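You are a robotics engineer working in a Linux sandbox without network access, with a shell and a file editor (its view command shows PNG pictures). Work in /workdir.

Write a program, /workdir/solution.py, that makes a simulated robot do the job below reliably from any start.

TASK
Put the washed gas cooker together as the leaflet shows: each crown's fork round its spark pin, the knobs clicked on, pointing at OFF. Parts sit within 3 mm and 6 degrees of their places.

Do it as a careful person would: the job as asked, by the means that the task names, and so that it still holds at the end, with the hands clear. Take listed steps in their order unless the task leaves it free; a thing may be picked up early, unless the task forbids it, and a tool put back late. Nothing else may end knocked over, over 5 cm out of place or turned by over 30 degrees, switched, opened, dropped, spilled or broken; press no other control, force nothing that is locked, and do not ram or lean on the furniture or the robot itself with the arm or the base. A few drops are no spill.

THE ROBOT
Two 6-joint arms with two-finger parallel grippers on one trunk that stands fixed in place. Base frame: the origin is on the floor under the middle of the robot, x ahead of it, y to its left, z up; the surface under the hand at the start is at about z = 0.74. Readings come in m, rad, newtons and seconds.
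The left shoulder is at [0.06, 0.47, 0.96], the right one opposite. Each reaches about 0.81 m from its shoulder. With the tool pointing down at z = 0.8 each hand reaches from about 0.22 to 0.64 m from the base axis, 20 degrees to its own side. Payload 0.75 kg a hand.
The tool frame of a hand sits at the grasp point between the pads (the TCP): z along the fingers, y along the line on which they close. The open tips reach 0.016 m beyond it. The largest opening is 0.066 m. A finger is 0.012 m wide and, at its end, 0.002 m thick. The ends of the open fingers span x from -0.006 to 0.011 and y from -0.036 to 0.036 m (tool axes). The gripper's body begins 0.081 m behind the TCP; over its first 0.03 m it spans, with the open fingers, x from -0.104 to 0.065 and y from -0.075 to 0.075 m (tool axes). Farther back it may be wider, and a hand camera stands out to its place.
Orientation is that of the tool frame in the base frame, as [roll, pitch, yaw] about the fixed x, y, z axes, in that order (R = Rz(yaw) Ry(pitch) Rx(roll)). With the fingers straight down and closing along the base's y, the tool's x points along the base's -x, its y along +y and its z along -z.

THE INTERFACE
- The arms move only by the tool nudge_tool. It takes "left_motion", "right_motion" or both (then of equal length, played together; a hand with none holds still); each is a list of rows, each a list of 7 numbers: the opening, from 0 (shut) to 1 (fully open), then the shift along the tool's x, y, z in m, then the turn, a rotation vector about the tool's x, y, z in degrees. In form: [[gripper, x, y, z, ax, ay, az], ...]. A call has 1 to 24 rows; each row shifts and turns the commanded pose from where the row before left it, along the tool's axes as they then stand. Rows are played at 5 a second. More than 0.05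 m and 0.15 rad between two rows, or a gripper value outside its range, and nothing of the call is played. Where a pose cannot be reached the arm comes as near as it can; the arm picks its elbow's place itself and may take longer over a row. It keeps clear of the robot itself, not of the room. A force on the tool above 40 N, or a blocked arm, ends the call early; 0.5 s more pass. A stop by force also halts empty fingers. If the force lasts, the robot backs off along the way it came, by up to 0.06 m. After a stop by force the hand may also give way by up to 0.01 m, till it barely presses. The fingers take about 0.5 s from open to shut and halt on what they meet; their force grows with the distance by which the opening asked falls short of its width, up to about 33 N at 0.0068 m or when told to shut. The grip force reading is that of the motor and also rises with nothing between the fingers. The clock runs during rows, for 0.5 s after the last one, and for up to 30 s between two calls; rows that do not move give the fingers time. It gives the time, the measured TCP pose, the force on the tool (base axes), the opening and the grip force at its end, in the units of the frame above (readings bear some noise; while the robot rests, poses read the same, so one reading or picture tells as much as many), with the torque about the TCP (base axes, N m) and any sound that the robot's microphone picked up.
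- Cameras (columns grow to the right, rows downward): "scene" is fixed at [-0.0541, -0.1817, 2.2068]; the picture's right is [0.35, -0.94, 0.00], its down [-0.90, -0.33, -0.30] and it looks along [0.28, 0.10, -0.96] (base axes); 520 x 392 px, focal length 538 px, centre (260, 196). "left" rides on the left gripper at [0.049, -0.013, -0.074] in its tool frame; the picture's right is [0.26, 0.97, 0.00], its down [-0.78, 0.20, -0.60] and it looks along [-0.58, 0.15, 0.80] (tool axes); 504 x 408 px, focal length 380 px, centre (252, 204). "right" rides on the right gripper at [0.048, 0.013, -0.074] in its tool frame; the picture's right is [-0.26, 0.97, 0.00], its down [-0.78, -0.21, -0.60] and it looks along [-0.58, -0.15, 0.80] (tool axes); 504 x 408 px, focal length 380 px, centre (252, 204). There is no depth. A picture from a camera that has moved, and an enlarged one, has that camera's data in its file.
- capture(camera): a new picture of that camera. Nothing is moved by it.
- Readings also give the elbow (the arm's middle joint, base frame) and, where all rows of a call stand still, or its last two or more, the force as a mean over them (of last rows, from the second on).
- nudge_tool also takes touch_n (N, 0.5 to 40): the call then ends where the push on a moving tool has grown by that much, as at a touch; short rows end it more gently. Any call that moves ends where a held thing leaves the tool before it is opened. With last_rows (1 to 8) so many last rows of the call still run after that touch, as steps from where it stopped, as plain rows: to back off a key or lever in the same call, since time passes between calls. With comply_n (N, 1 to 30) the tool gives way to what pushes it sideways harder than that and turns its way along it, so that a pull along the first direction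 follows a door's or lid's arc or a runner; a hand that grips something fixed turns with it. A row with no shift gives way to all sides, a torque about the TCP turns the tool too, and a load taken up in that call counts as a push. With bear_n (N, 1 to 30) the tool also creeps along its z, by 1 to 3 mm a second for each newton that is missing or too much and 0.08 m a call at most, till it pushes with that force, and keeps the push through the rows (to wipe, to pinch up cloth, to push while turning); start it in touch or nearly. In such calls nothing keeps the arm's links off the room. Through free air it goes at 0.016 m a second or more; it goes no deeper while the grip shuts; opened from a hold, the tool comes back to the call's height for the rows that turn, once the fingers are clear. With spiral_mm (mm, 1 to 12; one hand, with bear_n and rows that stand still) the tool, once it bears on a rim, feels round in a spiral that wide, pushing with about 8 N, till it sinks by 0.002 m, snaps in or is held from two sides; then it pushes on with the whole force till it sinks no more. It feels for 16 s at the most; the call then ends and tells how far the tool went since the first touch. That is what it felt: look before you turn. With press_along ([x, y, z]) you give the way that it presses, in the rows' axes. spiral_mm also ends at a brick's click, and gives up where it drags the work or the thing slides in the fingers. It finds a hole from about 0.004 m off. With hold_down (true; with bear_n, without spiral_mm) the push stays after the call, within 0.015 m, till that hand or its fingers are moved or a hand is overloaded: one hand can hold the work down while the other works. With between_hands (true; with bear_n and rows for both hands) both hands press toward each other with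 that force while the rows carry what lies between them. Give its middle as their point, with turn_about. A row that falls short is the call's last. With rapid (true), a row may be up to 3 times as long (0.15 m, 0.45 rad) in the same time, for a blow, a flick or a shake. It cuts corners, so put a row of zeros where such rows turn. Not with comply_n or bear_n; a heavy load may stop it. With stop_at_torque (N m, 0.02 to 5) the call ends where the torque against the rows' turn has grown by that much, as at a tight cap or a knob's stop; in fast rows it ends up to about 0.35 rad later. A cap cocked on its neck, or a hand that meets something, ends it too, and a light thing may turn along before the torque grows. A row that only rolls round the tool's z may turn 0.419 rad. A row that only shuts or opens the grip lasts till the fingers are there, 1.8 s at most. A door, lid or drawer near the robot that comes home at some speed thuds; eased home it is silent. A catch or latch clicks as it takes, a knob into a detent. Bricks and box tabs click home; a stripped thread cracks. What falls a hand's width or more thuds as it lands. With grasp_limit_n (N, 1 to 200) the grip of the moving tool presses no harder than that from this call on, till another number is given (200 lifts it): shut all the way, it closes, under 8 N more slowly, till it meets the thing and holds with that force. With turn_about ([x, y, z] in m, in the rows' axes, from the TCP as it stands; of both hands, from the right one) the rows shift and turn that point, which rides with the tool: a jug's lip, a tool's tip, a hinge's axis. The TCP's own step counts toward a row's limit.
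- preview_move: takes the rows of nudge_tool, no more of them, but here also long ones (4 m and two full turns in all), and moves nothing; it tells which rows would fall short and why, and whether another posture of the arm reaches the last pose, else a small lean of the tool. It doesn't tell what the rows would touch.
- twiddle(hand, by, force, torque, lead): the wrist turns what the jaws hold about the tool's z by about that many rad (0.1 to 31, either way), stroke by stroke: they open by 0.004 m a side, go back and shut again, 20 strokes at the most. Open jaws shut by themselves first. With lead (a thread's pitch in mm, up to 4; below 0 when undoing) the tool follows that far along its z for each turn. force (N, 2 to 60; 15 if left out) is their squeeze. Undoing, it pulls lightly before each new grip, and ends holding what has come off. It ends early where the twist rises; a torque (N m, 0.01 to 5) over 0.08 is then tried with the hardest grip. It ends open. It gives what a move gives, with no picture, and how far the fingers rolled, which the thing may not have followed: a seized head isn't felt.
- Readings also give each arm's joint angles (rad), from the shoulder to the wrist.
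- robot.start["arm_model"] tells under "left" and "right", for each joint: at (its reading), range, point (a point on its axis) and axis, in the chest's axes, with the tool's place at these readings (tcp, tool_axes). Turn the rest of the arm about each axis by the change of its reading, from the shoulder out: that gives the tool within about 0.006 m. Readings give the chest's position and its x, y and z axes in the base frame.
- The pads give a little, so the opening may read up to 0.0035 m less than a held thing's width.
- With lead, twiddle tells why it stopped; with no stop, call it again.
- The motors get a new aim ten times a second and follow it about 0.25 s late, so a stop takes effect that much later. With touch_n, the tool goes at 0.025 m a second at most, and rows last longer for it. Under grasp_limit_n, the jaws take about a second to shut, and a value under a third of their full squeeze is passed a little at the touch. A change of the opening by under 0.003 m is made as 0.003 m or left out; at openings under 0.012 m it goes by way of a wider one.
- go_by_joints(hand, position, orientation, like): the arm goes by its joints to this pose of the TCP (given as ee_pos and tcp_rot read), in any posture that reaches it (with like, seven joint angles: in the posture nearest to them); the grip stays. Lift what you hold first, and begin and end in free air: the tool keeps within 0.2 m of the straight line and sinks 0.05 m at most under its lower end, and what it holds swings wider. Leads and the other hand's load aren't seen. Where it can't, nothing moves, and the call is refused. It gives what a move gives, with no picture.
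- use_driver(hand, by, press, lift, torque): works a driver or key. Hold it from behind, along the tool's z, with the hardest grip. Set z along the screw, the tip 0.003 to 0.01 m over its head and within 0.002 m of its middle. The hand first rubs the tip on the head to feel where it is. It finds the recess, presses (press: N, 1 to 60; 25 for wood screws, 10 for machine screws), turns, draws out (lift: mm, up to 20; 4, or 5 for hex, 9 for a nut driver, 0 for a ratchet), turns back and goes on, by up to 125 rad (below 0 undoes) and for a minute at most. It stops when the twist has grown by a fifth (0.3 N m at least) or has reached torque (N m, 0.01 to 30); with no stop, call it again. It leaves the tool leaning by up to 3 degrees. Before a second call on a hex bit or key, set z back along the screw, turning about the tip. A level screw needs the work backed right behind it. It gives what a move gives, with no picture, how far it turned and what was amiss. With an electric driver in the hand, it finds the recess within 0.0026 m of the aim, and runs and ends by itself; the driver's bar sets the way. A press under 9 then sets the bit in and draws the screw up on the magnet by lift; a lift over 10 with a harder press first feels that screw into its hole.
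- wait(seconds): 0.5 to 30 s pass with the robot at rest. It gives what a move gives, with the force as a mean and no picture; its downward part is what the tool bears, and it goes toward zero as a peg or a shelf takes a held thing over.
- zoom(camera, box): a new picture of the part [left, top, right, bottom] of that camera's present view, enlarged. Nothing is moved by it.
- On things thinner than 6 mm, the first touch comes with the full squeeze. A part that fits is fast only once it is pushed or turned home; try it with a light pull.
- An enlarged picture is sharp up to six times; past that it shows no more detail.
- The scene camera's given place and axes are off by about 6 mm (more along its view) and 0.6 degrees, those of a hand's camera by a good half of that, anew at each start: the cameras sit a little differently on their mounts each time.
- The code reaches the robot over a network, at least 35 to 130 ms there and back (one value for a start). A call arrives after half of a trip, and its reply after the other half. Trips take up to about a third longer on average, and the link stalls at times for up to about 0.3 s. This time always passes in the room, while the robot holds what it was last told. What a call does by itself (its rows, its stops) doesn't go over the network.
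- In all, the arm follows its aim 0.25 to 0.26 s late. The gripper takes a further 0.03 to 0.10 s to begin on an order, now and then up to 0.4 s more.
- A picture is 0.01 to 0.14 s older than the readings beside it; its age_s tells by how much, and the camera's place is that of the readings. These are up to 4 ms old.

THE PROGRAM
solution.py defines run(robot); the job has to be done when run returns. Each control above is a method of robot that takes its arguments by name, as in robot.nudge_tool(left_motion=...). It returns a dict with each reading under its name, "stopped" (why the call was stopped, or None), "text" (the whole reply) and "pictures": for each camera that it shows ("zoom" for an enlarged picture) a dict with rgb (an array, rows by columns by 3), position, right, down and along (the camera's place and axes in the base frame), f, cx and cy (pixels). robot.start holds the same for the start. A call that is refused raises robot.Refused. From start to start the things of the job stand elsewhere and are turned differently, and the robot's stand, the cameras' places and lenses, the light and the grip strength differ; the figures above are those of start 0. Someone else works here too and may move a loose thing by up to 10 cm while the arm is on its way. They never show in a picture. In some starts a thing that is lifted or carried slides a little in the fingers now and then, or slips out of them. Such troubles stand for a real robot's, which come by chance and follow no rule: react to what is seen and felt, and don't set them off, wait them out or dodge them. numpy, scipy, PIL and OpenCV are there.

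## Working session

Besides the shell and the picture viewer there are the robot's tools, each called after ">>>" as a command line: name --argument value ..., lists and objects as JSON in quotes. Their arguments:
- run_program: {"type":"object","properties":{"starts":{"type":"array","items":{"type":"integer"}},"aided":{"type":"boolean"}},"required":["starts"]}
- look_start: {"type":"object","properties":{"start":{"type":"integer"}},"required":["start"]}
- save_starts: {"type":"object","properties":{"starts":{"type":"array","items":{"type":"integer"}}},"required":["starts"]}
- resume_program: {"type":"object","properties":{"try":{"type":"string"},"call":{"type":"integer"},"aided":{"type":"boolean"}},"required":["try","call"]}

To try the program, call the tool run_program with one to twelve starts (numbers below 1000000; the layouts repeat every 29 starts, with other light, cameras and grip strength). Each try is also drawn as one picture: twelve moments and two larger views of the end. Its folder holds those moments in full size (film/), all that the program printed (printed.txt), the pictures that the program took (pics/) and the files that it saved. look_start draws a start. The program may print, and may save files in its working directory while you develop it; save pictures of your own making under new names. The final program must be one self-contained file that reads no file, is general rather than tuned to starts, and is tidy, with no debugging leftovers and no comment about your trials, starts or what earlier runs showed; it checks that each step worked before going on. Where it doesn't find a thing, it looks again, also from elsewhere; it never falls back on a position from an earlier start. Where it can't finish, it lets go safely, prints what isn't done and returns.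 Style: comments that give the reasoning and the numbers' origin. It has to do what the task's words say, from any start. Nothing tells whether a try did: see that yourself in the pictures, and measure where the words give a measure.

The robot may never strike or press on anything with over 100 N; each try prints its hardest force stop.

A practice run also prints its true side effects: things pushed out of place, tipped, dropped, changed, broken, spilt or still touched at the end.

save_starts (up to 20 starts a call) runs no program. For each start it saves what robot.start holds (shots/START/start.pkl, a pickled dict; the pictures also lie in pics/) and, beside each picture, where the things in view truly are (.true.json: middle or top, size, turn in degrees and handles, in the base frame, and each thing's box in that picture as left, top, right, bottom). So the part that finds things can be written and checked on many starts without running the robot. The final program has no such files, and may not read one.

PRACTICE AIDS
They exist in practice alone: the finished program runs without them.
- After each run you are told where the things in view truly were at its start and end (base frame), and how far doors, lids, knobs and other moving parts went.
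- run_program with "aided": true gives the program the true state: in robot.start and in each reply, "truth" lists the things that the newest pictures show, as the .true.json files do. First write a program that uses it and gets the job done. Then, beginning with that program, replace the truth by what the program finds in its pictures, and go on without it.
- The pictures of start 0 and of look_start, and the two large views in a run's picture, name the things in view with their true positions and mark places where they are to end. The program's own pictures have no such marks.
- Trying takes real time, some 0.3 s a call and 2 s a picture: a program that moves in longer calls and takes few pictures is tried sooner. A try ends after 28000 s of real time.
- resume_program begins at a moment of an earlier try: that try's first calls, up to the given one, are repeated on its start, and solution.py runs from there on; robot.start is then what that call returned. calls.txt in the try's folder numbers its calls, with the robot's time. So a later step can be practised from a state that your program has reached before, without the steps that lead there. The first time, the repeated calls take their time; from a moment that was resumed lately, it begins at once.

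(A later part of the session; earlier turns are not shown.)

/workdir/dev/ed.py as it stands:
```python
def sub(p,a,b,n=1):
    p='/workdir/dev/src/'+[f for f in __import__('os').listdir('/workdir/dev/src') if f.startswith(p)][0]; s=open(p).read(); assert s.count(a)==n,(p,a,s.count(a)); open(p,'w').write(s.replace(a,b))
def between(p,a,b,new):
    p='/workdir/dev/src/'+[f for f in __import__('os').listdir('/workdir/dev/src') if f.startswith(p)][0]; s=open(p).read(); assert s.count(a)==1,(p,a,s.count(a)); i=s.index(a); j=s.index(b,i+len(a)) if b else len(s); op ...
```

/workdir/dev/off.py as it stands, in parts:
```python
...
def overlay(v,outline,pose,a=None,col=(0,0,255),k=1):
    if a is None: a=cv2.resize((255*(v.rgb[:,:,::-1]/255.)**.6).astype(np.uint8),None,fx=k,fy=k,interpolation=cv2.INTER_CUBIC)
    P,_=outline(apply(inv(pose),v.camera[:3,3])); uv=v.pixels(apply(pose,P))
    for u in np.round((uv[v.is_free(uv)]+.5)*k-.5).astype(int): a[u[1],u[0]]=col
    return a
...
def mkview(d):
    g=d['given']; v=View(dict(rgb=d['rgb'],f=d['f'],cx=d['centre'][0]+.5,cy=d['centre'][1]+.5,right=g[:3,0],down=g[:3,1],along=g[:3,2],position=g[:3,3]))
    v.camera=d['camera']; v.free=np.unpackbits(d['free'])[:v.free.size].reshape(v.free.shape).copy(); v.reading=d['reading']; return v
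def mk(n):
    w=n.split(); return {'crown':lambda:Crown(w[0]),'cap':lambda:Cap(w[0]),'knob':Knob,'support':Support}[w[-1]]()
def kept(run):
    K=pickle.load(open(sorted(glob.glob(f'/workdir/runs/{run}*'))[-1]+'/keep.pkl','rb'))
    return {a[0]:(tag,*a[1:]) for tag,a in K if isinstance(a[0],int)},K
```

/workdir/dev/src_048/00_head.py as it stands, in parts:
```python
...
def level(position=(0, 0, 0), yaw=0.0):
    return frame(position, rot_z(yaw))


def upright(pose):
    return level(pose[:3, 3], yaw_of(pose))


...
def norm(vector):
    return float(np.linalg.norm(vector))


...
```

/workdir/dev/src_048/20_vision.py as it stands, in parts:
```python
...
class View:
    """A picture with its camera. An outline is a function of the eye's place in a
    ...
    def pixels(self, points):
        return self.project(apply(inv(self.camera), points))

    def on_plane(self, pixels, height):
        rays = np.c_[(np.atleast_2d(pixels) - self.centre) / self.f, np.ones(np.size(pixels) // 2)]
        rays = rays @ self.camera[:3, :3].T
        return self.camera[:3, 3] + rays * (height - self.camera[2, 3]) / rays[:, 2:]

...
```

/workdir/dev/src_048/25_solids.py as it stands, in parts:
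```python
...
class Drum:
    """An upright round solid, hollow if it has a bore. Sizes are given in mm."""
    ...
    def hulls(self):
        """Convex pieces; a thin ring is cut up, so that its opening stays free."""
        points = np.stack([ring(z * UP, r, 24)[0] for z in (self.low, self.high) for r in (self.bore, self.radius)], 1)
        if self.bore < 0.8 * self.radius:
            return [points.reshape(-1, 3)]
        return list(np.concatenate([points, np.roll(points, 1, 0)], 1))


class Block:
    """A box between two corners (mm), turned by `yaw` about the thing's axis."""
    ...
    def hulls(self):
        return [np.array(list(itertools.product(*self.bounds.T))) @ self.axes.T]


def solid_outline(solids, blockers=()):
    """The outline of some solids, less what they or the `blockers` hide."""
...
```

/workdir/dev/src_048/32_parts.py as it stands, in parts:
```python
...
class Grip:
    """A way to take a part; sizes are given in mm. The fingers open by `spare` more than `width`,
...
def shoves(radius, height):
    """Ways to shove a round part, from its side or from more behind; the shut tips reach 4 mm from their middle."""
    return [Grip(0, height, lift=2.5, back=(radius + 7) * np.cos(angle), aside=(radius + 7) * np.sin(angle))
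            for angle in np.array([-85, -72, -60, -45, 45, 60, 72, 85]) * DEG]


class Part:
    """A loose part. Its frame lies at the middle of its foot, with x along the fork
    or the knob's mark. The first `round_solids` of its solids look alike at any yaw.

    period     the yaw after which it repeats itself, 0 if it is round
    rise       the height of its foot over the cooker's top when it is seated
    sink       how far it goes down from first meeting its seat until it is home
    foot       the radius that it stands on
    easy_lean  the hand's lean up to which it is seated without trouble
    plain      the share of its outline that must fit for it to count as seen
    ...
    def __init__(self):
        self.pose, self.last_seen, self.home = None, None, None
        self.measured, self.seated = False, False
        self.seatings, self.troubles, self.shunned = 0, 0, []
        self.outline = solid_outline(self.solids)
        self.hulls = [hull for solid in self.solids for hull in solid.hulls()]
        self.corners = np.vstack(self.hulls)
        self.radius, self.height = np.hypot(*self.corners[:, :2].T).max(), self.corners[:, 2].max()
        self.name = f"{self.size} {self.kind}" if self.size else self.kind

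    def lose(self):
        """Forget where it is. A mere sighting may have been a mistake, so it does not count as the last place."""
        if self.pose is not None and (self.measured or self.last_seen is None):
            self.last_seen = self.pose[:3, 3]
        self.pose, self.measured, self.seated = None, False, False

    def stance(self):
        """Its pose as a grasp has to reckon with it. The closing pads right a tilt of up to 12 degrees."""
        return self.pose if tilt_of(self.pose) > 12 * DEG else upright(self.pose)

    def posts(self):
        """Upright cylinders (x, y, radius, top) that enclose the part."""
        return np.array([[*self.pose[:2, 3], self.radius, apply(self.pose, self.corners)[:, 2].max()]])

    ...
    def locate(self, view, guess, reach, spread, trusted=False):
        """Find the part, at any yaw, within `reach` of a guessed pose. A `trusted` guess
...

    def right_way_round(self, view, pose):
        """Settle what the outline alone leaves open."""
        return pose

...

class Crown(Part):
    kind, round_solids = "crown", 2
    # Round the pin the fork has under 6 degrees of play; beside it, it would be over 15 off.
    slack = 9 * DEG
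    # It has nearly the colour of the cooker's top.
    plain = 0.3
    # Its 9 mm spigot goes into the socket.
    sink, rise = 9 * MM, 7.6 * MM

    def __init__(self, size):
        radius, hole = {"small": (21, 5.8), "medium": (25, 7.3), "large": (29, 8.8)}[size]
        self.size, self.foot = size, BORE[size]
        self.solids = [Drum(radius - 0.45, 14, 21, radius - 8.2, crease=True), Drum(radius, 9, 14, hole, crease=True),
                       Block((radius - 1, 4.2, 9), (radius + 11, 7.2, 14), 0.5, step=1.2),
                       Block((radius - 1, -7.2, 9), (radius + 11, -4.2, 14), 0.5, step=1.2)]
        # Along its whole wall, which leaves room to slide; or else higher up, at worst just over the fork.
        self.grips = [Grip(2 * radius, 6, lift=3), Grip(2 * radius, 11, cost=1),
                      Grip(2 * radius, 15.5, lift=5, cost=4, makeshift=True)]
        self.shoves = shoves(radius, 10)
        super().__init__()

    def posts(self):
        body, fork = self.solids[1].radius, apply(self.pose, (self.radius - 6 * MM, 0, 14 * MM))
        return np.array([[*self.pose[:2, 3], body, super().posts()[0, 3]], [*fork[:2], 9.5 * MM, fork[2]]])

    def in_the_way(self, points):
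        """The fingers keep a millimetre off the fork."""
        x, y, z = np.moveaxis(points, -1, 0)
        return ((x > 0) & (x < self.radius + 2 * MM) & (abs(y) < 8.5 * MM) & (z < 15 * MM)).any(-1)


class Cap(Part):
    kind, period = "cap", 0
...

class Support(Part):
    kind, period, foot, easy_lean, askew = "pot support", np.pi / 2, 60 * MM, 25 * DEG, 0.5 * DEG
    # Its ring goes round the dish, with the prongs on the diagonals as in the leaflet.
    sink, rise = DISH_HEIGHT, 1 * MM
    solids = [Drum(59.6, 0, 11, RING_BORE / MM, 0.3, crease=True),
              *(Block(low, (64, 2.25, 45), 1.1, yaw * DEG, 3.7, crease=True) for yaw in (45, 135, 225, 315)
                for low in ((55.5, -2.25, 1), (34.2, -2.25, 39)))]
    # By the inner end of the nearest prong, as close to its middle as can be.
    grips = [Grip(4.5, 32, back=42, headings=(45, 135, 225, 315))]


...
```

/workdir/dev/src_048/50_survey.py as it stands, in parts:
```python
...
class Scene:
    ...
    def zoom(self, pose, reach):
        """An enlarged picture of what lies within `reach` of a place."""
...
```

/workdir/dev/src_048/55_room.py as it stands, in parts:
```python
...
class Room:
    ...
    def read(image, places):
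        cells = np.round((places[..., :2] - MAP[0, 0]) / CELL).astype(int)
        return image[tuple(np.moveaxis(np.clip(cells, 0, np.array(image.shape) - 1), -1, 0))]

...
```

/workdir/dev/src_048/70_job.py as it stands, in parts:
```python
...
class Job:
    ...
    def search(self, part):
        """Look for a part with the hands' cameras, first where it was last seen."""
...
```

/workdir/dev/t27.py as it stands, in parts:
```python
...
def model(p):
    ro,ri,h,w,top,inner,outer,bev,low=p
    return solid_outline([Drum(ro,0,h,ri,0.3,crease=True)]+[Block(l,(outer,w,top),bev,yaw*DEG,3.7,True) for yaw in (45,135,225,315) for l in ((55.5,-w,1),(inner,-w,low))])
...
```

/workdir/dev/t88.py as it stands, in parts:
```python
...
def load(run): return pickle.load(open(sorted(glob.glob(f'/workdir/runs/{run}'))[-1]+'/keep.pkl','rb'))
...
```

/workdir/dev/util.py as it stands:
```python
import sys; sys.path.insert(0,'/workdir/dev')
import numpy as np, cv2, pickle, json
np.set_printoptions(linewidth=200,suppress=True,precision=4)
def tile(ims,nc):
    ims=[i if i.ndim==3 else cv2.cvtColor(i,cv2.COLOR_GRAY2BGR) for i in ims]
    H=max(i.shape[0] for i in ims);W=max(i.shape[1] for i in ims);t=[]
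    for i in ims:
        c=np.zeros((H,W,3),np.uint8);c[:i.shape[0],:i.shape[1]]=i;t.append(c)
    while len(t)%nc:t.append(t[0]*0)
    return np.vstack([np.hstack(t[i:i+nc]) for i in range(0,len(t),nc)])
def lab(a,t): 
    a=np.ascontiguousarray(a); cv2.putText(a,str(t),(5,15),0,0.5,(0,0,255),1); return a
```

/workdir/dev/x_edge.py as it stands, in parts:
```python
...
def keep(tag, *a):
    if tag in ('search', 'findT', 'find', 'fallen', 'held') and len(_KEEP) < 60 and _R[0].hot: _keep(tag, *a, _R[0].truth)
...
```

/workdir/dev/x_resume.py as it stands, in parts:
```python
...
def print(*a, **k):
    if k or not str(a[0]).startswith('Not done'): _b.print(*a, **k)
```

View /workdir/dev/a.png

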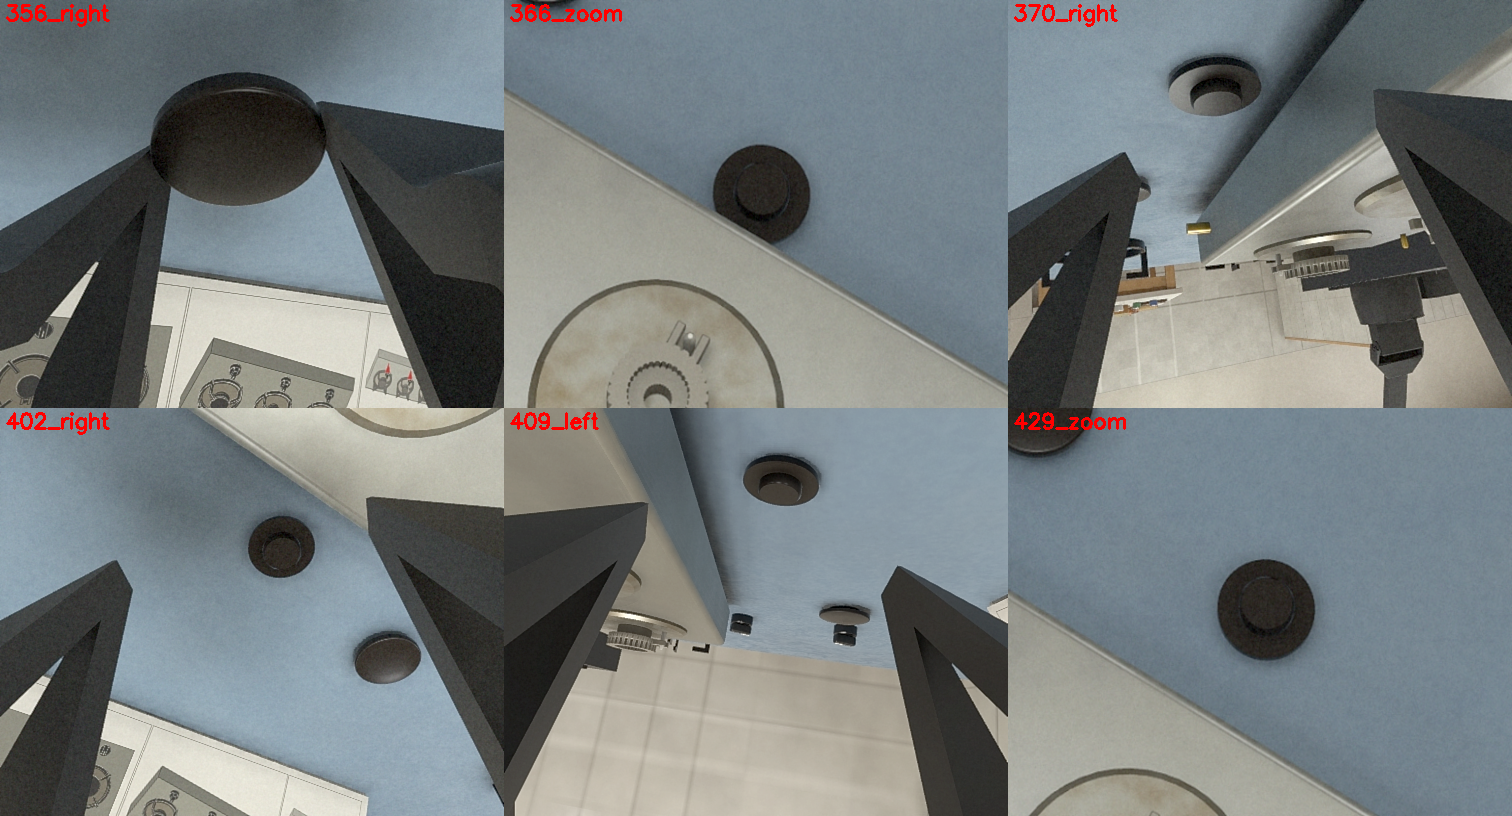

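```bash
cd /workdir/dev; python - <<'EOF'
from off import *
import re,json
ims=[]
for r in ['047_start11','047_start20','047_start23','044_start12','048_start5']:
    L=open(f'/workdir/runs/{r}/log.txt').read().split('\n')
    for i,l in enumerate(L):
        if l.startswith('DROP') and '180)' in l:
            p=np.array(eval(re.search(r'\((\[.*?\])',l).group(1)))
            j=max(k for k in range(i) if 'TROUBLE' in L[k])
            print(r,l[5:18],[x.strip()[:60] for x in L[j:i] if ' seen ' in x and 'crown' in x or 'blob' in x and norm(np.array(re.findall(r'-?\d+',x)[:2],float)/1e3-p[:2])<.03], [re.search(r'/c(\d+)',x).group(1) for x in L[:j] if '/c' in x][-1])
            best=None
            for f in sorted(glob.glob(f'/workdir/runs/{r}/pics/*zoom.json')):
                d=json.load(open(f)); d=d.get('camera',d) if 'position' not in d else d
                try:
                    R=np.array([d['right'],d['down'],d['along']]); q=R@(p-d['position']); uv=d['f']*q[:2]/q[2]+[d['cx'],d['cy']]
                except Exception as e: print(d); raise
                a=cv2.imread(f[:-4]+'png')
                if norm(uv-np.array(a.shape[1::-1])/2)<80 and d['f']>2000: best=a
            if best is not None: ims.append(best)
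cv2.imwrite('a.png',tile([cv2.resize(a,(420,420)) for a in ims],3)); print(len(ims))
EOF
```

```text
047_start11 medium crown  ["blob [514.  76.] [('mown', 0.28, -31)]"] 228
047_start20 medium crown  ["blob [590.  84.] [('sown', 0.17, -78), ('mown', 0.26, -40)]"] 261
047_start20 large crown a ["blob [502. -88.] [('sown', 0.21, -62), ('mown', 0.2, -65), ("] 318
047_start23 large crown a ["blob [498.  -8.] [('sown', 0.2, -62), ('lown', 0.38, 13)]", '[49/c368] seen large crown share 0.38 hits 156 [ -0.    1.6 '] 358
044_start12 small crown a ["blob [458. -40.] [('sown', 0.35, -1)]"] 78
048_start5 small crown a ["blob [534. 112.] [('sown', 0.33, -7)]"] 66
6
```

View /workdir/dev/a.png

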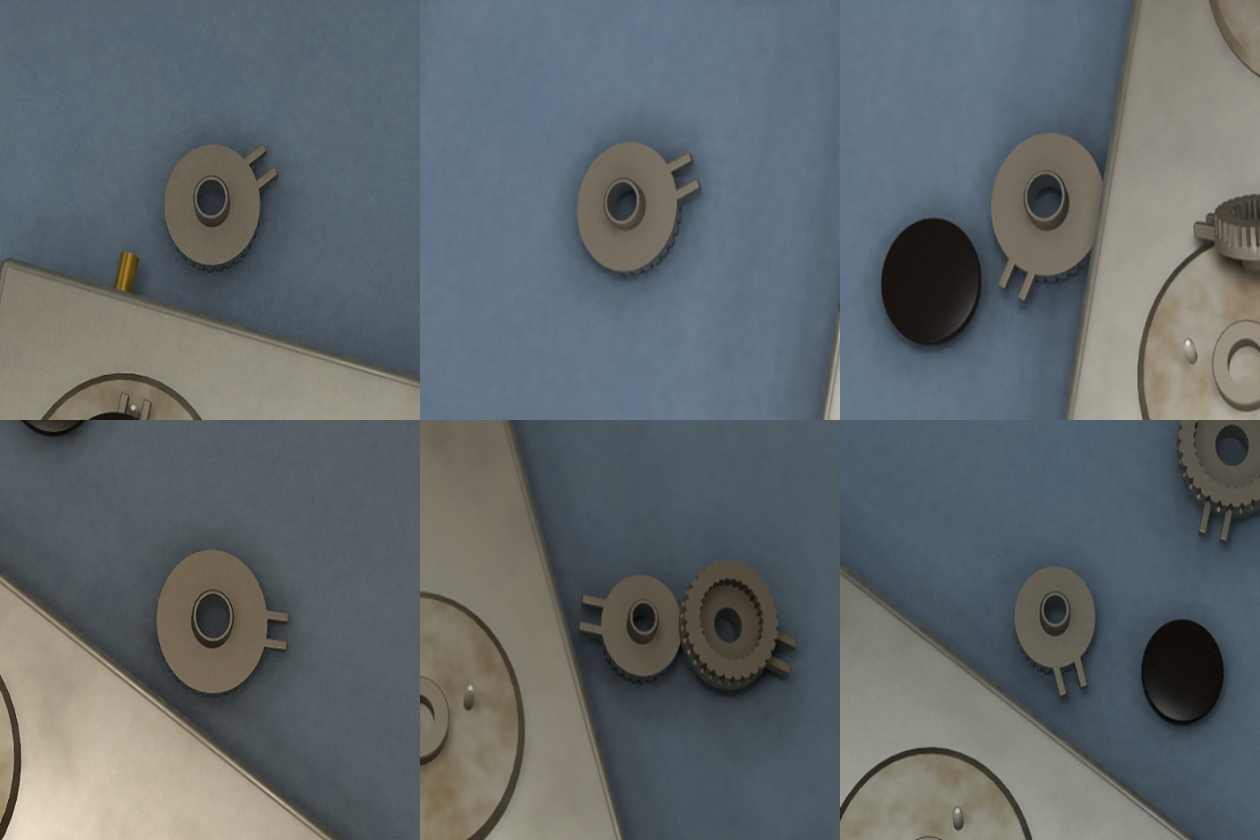

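```bash
cd /workdir/dev; python - <<'EOF'
from ed import *
sub('32','''        self.seatings, self.troubles, self.shunned = 0, 0, []
        self.outline = solid_outline(self.solids)
        self.hulls = [hull for solid in self.solids for hull in solid.hulls()]
        self.corners = np.vstack(self.hulls)
        self.radius, self.height = np.hypot(*self.corners[:, :2].T).max(), self.corners[:, 2].max()
        self.name = f"{self.size} {self.kind}" if self.size else self.kind
''','''        self.seatings, self.troubles, self.shunned = 0, 0, []
        self.name = f"{self.size} {self.kind}" if self.size else self.kind
        self.lay(overturned=False)

    def lay(self, overturned):
        """Set up its model. Crowns and caps can come to rest on their tops; their frame then lies there."""
        self.overturned, self.outline = overturned, solid_outline(self.solids)
        self.hulls = [hull for solid in self.solids for hull in solid.hulls()]
        self.corners = np.vstack(self.hulls)
        self.radius, self.height = np.hypot(*self.corners[:, :2].T).max(), self.corners[:, 2].max()
''')
sub('32','''        self.pose, self.measured, self.seated = None, False, False

    def stance''','''        self.pose, self.measured, self.seated = None, False, False
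        self.lay(overturned=False)

    def stance''')
sub('32','''    def right_way_round(self, view, pose):
        """Settle what''','''    def either_way_up(self, found, view, guess, reach, spread):
        """Turn the model over if it then fits plainly better than it did in `found`. Returns the better fit."""
        if isinstance(self, (Crown, Cap)):
            self.lay(not self.overturned)
            other = self.locate(view, guess, reach, spread)
            say('  other way', self.overturned, other.share, other.merit, found.share, found.merit)  #DBG
            if other.tells and other.merit > 1.2 * found.merit:
                return other
            self.lay(not self.overturned)
        return found

    def right_way_round(self, view, pose):
        """Settle what''')
between('32','class Crown(Part):','    def posts(self):\n        body','''class Crown(Part):
    kind = "crown"
    # Round the pin the fork has under 6 degrees of play; beside it, it would be over 15 off.
    slack = 9 * DEG
    # It has nearly the colour of the cooker's top.
    plain = 0.3
    # Its 9 mm spigot goes into the socket.
    sink, rise = 9 * MM, 7.6 * MM

    def __init__(self, size):
        self.size, self.foot = size, BORE[size]
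        super().__init__()

    def lay(self, overturned):
        radius, hole = {"small": (21, 5.8), "medium": (25, 7.3), "large": (29, 8.8)}[self.size]
        if overturned:
            low, spigot = 7, hole + 2
            drums = [Drum(radius, 0, 12, hole, crease=True), Drum(spigot, 12, 21, hole, crease=True)]
            self.grips, self.shoves = [by_spigot(spigot, 12)], shoves(radius, 5)
        else:
            low = 9
            drums = [Drum(radius, 9, 14, hole, crease=True), Drum(radius - 0.45, 14, 21, radius - 8.2, crease=True)]
            # Along its whole wall, which leaves room to slide; or else higher up, at worst just over the fork.
            self.grips = [Grip(2 * radius, 6, lift=3), Grip(2 * radius, 11, cost=1),
                          Grip(2 * radius, 15.5, lift=5, cost=4, makeshift=True)]
            self.shoves = shoves(radius, 10)
        self.solids = drums + [Block((radius - 1, y, low), (radius + 11, y + 3, low + 5), 0.5, step=1.2)
                               for y in (4.2, -7.2)]
        self.round_solids = len(drums)
        super().lay(overturned)

''')
sub('32','body, fork = self.solids[1].radius,','body, fork = self.solids[0].radius,')
sub('32','''        return ((x > 0) & (x < self.radius + 2 * MM) & (abs(y) < 8.5 * MM) & (z < 15 * MM)).any(-1)''',
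'''        low = z < self.solids[-1].bounds[1, 2] + MM
        return ((x > self.solids[0].radius / 2) & (x < self.radius + 2 * MM) & (abs(y) < 8.5 * MM) & low).any(-1)''')
between('32','''    def __init__(self, size):
        radius = {"small": 21.5''','class Support','''    def __init__(self, size):
        self.size = size
        super().__init__()

    def lay(self, overturned):
        radius = {"small": 21.5, "medium": 25.5, "large": 29.5}[self.size]
        spigot = radius - 9.5
        if overturned:
            self.solids = [Drum(radius, 0, 4.5, bevel=0.7), Drum(spigot, 4.5, 11, crease=True)]
            self.grips, self.shoves = [by_spigot(spigot, 4.5)], shoves(spigot, 6)
        else:
            self.solids = [Drum(radius, 6.5, 11, bevel=0.7)]
            # With the tips 3 mm below its rim; opened less, the fingers get into tighter places.
            self.grips = [Grip(2 * radius, 3.5, lift=2.5),
                          Grip(2 * radius, 3.5, lift=2.5, spare=8, cost=2, makeshift=True)]
            self.shoves = shoves(radius, 4.5)
        self.foot, self.round_solids = spigot * MM, len(self.solids)
        super().lay(overturned)


''')
sub('32','''class Part:
    """A loose part.''','''def by_spigot(radius, shoulder):
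    """The grip on an overturned part. The fingers open too little to get beside the shoulder round its spigot."""
    return Grip(2 * radius, shoulder + 1.1, lift=5, spare=13)


class Part:
    """A loose part.''')
EOF
cat > t100.py <<'EOF'
from off import *
def say(*a): pass
import sys
out=[]
for run in sys.argv[1:]:
  for d in sorted(glob.glob(f'/workdir/runs/{run}*')):
    K=pickle.load(open(d+'/keep.pkl','rb'))
    for tag,a in K:
        if tag in('find','findT','seen') and len(a)>=6 and isinstance(a[0],int) and a[1] and a[1].split()[-1] in('crown','cap'):
            n,name,pose,prior,vd=a[:5]; v=mkview(vd); p=mk(name)
            sp=STANDING*(1,1,.2,.2,.2,1) if tag=='seen' else STANDING
            f=v.fit(p.outline,pose,ANYHOW*.05)
            g=upright(pose); 
            if g[2,3]<.74: g[2,3]=prior[2,3]
            p.lay(True); o=p.locate(v,g,12*MM,sp)
            tr=[t['tilt'] for t in (a[5] or []) if all(w in t['name'] for w in name.split())]
            out.append((tag,name.split()[-1],tr[0] if tr else -1,f.share,f.merit,o.share,o.merit,d[-11:],n))
    del K
for tag in('seen','find','findT'):
  for k in('crown','cap'):
    r=[x for x in out if x[0]==tag and x[1]==k and x[2]<90]
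    if not r: continue
    print(tag,k,len(r),'upright merit pct',np.percentile([x[4] for x in r],[0,5,50]).round())
    for x in sorted(r,key=lambda x:x[4]-x[6])[:4]: print('    ',x[2],np.round(x[3:7],2),x[7:])
print('overturned')
for x in out:
    if x[2]>90: print('    ',x[:3],np.round(x[3:7],2),x[7:])
EOF
python t100.py 051 049 047 048
```

```text
seen crown 36 upright merit pct [47. 51. 94.]
     0 [  0.47  52.8    0.31 -18.94] ('049_start41', 7)
     0 [ 0.52 70.99  0.34 -2.1 ] ('049_start97', 9)
     0 [  0.49  59.38   0.32 -13.9 ] ('049_start99', 7)
     0 [  0.5   63.49   0.32 -12.79] ('049_start96', 7)
seen cap 41 upright merit pct [35. 37. 47.]
     0 [ 1.   51.73  0.54 30.79] ('049_start41', 60)
     0 [ 0.98 50.41  0.46 20.51] ('049_start44', 5)
     0 [ 0.98 50.29  0.46 19.84] ('049_start99', 4)
     0 [ 0.96 49.17  0.44 15.84] ('049_start43', 4)
find crown 112 upright merit pct [-30.  32.  86.]
     54 [  0.28 -30.16   0.38  11.21] ('047_start20', 35)
     54 [  0.31 -16.89   0.28 -26.02] ('047_start20', 23)
     7 [  0.38  11.09   0.29 -18.47] ('047_start10', 50)
     54 [  0.35   2.03   0.27 -30.21] ('047_start23', 28)
find cap 61 upright merit pct [32. 36. 42.]
     0 [ 0.75 32.19  0.4   9.18] ('049_start94', 43)
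     0 [ 0.97 49.47  0.47 21.93] ('51_start102', 29)
     0 [ 0.97 49.75  0.46 20.57] ('049_start99', 49)
     0 [ 0.98 45.42  0.44 16.03] ('049_start44', 76)
findT crown 11 upright merit pct [-54. -48. 116.]
     54 [  0.24 -42.1    0.36   2.96] ('047_start20', 27)
     54 [ 0.42 23.43  0.38  9.24] ('047_start23', 30)
     54 [  0.19 -53.81   0.15 -74.69] ('047_start23', 54)
     33 [  0.58 101.41   0.32 -10.27] ('047_start10', 27)
findT cap 3 upright merit pct [24. 24. 27.]
     0 [ 0.68 26.68  0.35  0.27] ('049_start39', 69)
     0 [  0.65  24.05   0.21 -23.29] ('049_start97', 87)
     0 [  0.68  26.6    0.21 -24.38] ('049_start97', 84)
overturned
     ('seen', 'cap', 180) [ 0.98 38.62  0.7  58.61] ('51_start102', 2)
     ('find', 'cap', 180) [ 0.86 41.1   0.75 69.71] ('51_start102', 11)
     ('find', 'cap', 180) [ 0.84 28.24  0.71 60.29] ('51_start102', 12)
     ('find', 'cap', 180) [ 0.84 39.55  0.71 65.09] ('51_start102', 13)
     ('find', 'cap', 180) [ 0.98 50.66  0.64 52.65] ('51_start102', 15)
     ('find', 'cap', 180) [ 0.97 49.89  0.63 51.05] ('51_start102', 16)
```

```bash
cd /workdir/dev; cat > t101.py <<'EOF'
from off import *
def say(*a): pass
N,K=kept('051'); ims=[]
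for n in (2,11,12,13,15,16):
    tag,name,pose,prior,vd,_=N[n]; v=mkview(vd); p=mk(name); p.lay(True); g=upright(pose); g[2,3]=max(g[2,3],prior[2,3])
    o=p.locate(v,g,12*MM,STANDING); c=v.pixels(o.pose[:3,3]).astype(int); k=3
    a=overlay(v,p.outline,o.pose,k=k); a=cv2.copyMakeBorder(a,300,300,300,300,0); ims.append(a[c[1]*k+80:c[1]*k+480,c[0]*k+70:c[0]*k+530])
    res=[]
    for r in (11,11.5,12,12.5):
      for bev in (0,.5):
        f=v.fit(solid_outline([Drum(21.5,0,4.5,bevel=.7),Drum(r,4.5,11,bevel=bev,crease=True)]),o.pose,STANDING); res.append(round(f.merit))
    f=v.fit(solid_outline([Drum(21.5,0,4.5,bevel=.7,crease=True),Drum(12,4.5,11,crease=True)]),o.pose,STANDING)
    print(n,res,round(f.merit),round(f.share,2))
cv2.imwrite('a.png',tile(ims,3))
EOF
python t101.py
```

```text
2 [52, 35, 57, 35, 58, 65, 38, 44] 56 0.67
11 [37, 53, 57, 53, 72, 75, 46, 68] 60 0.65
12 [25, 28, 50, 52, 60, 68, 56, 59] 59 0.68
13 [62, 57, 55, 74, 65, 63, 56, 61] 62 0.65
15 [38, 35, 44, 43, 51, 48, 57, 66] 54 0.61
16 [41, 48, 53, 40, 53, 56, 42, 46] 51 0.61
```

View /workdir/dev/a.png

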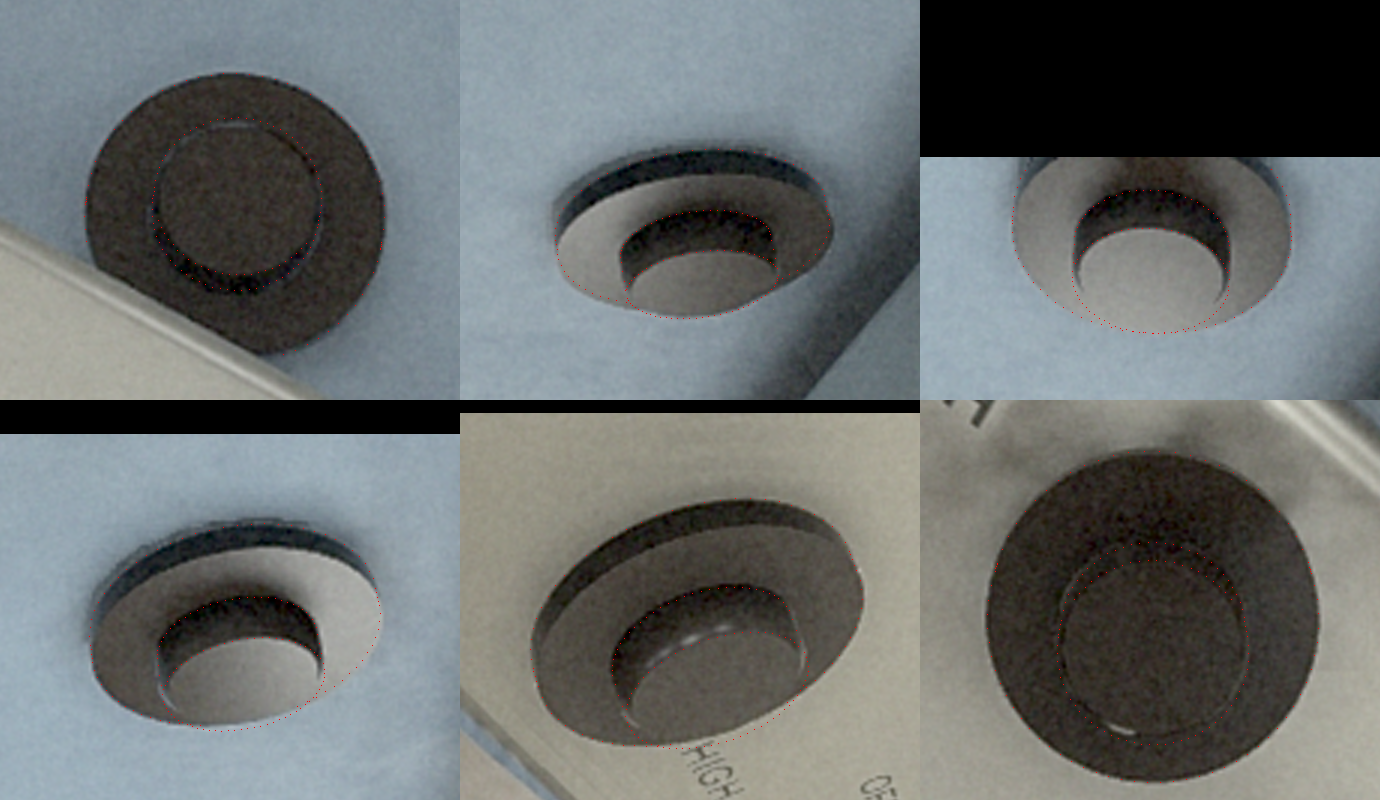

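```bash
cd /workdir/dev; python - <<'EOF'
from ed import *
sub('32','Drum(spigot, 4.5, 11, crease=True)]','Drum(spigot, 4.5, 11, bevel=0.5, crease=True)]')
EOF
cat > t102.py <<'EOF'
from off import *
import re,json
def say(*a): pass
ims=[]
for r in ['047_start11','047_start20','047_start23','044_start12','048_start5']:
    for l in open(f'/workdir/runs/{r}/log.txt'):
        if l.startswith('DROP') and '180)' in l:
            p=np.array(eval(re.search(r'\((\[.*?\])',l).group(1))); best=None
            for f in sorted(glob.glob(f'/workdir/runs/{r}/pics/*zoom.json')):
                d=json.load(open(f)); R=np.array([d['right'],d['down'],d['along']]); q=R@(p-d['position']); uv=d['f']*q[:2]/q[2]+[d['cx'],d['cy']]
                a=cv2.imread(f[:-4]+'png')
                if norm(uv-np.array(a.shape[1::-1])/2)<80 and d['f']>2000: best=dict(d,rgb=a[:,:,::-1].copy())
            v=View(best); part=mk(' '.join(l.split()[1:3])); sp=STANDING*(1,1,.2,.2,.2,1)
            g=level(v.on_plane(np.array(v.rgb.shape[1::-1])/2,.75)[0]-UP*.01)
            u=part.locate(v,g,12*MM,sp); part.lay(True); o=part.locate(v,g,12*MM,sp)
            R_,hole={"small": (21, 5.8), "medium": (25, 7.3), "large": (29, 8.8)}[part.size]
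            res=[round(v.fit(solid_outline([Drum(R_,lo,12,hole,crease=True),Drum(hole+w,12,21,hole,crease=True),*part.solids[2:]]),o.pose,sp).merit) for lo in (0,7) for w in (1.5,2,2.5)]
            res.append(round(v.fit(solid_outline([Drum(R_,7,12,crease=True),Drum(hole+2,12,21,hole,crease=True),*part.solids[2:]]),o.pose,sp).merit))
            print(r,part.name,round(u.share,2),round(u.merit),round(o.share,2),round(o.merit),res)
            c=v.pixels(o.pose[:3,3]).astype(int); k=2; a=overlay(v,part.outline,o.pose,k=k); ims.append(a[c[1]*k-200:c[1]*k+200,c[0]*k-220:c[0]*k+220])
cv2.imwrite('a.png',tile(ims,3))
EOF
python t102.py
```

```text
047_start11 medium crown 0.35 -1 0.58 94 [63, 95, 73, 87, 101, 75, 105]
047_start20 medium crown 0.3 -22 0.58 96 [84, 95, 80, 90, 100, 84, 103]
047_start20 large crown 0.33 -11 0.55 85 [68, 85, 73, 78, 96, 85, 101]
047_start23 large crown 0.36 4 0.6 98 [50, 99, 43, 91, 116, 74, 122]
044_start12 small crown 0.34 -6 0.59 97 [79, 97, 88, 79, 96, 90, 99]
048_start5 small crown 0.33 -9 0.63 116 [101, 116, 103, 101, 113, 103, 124]
```

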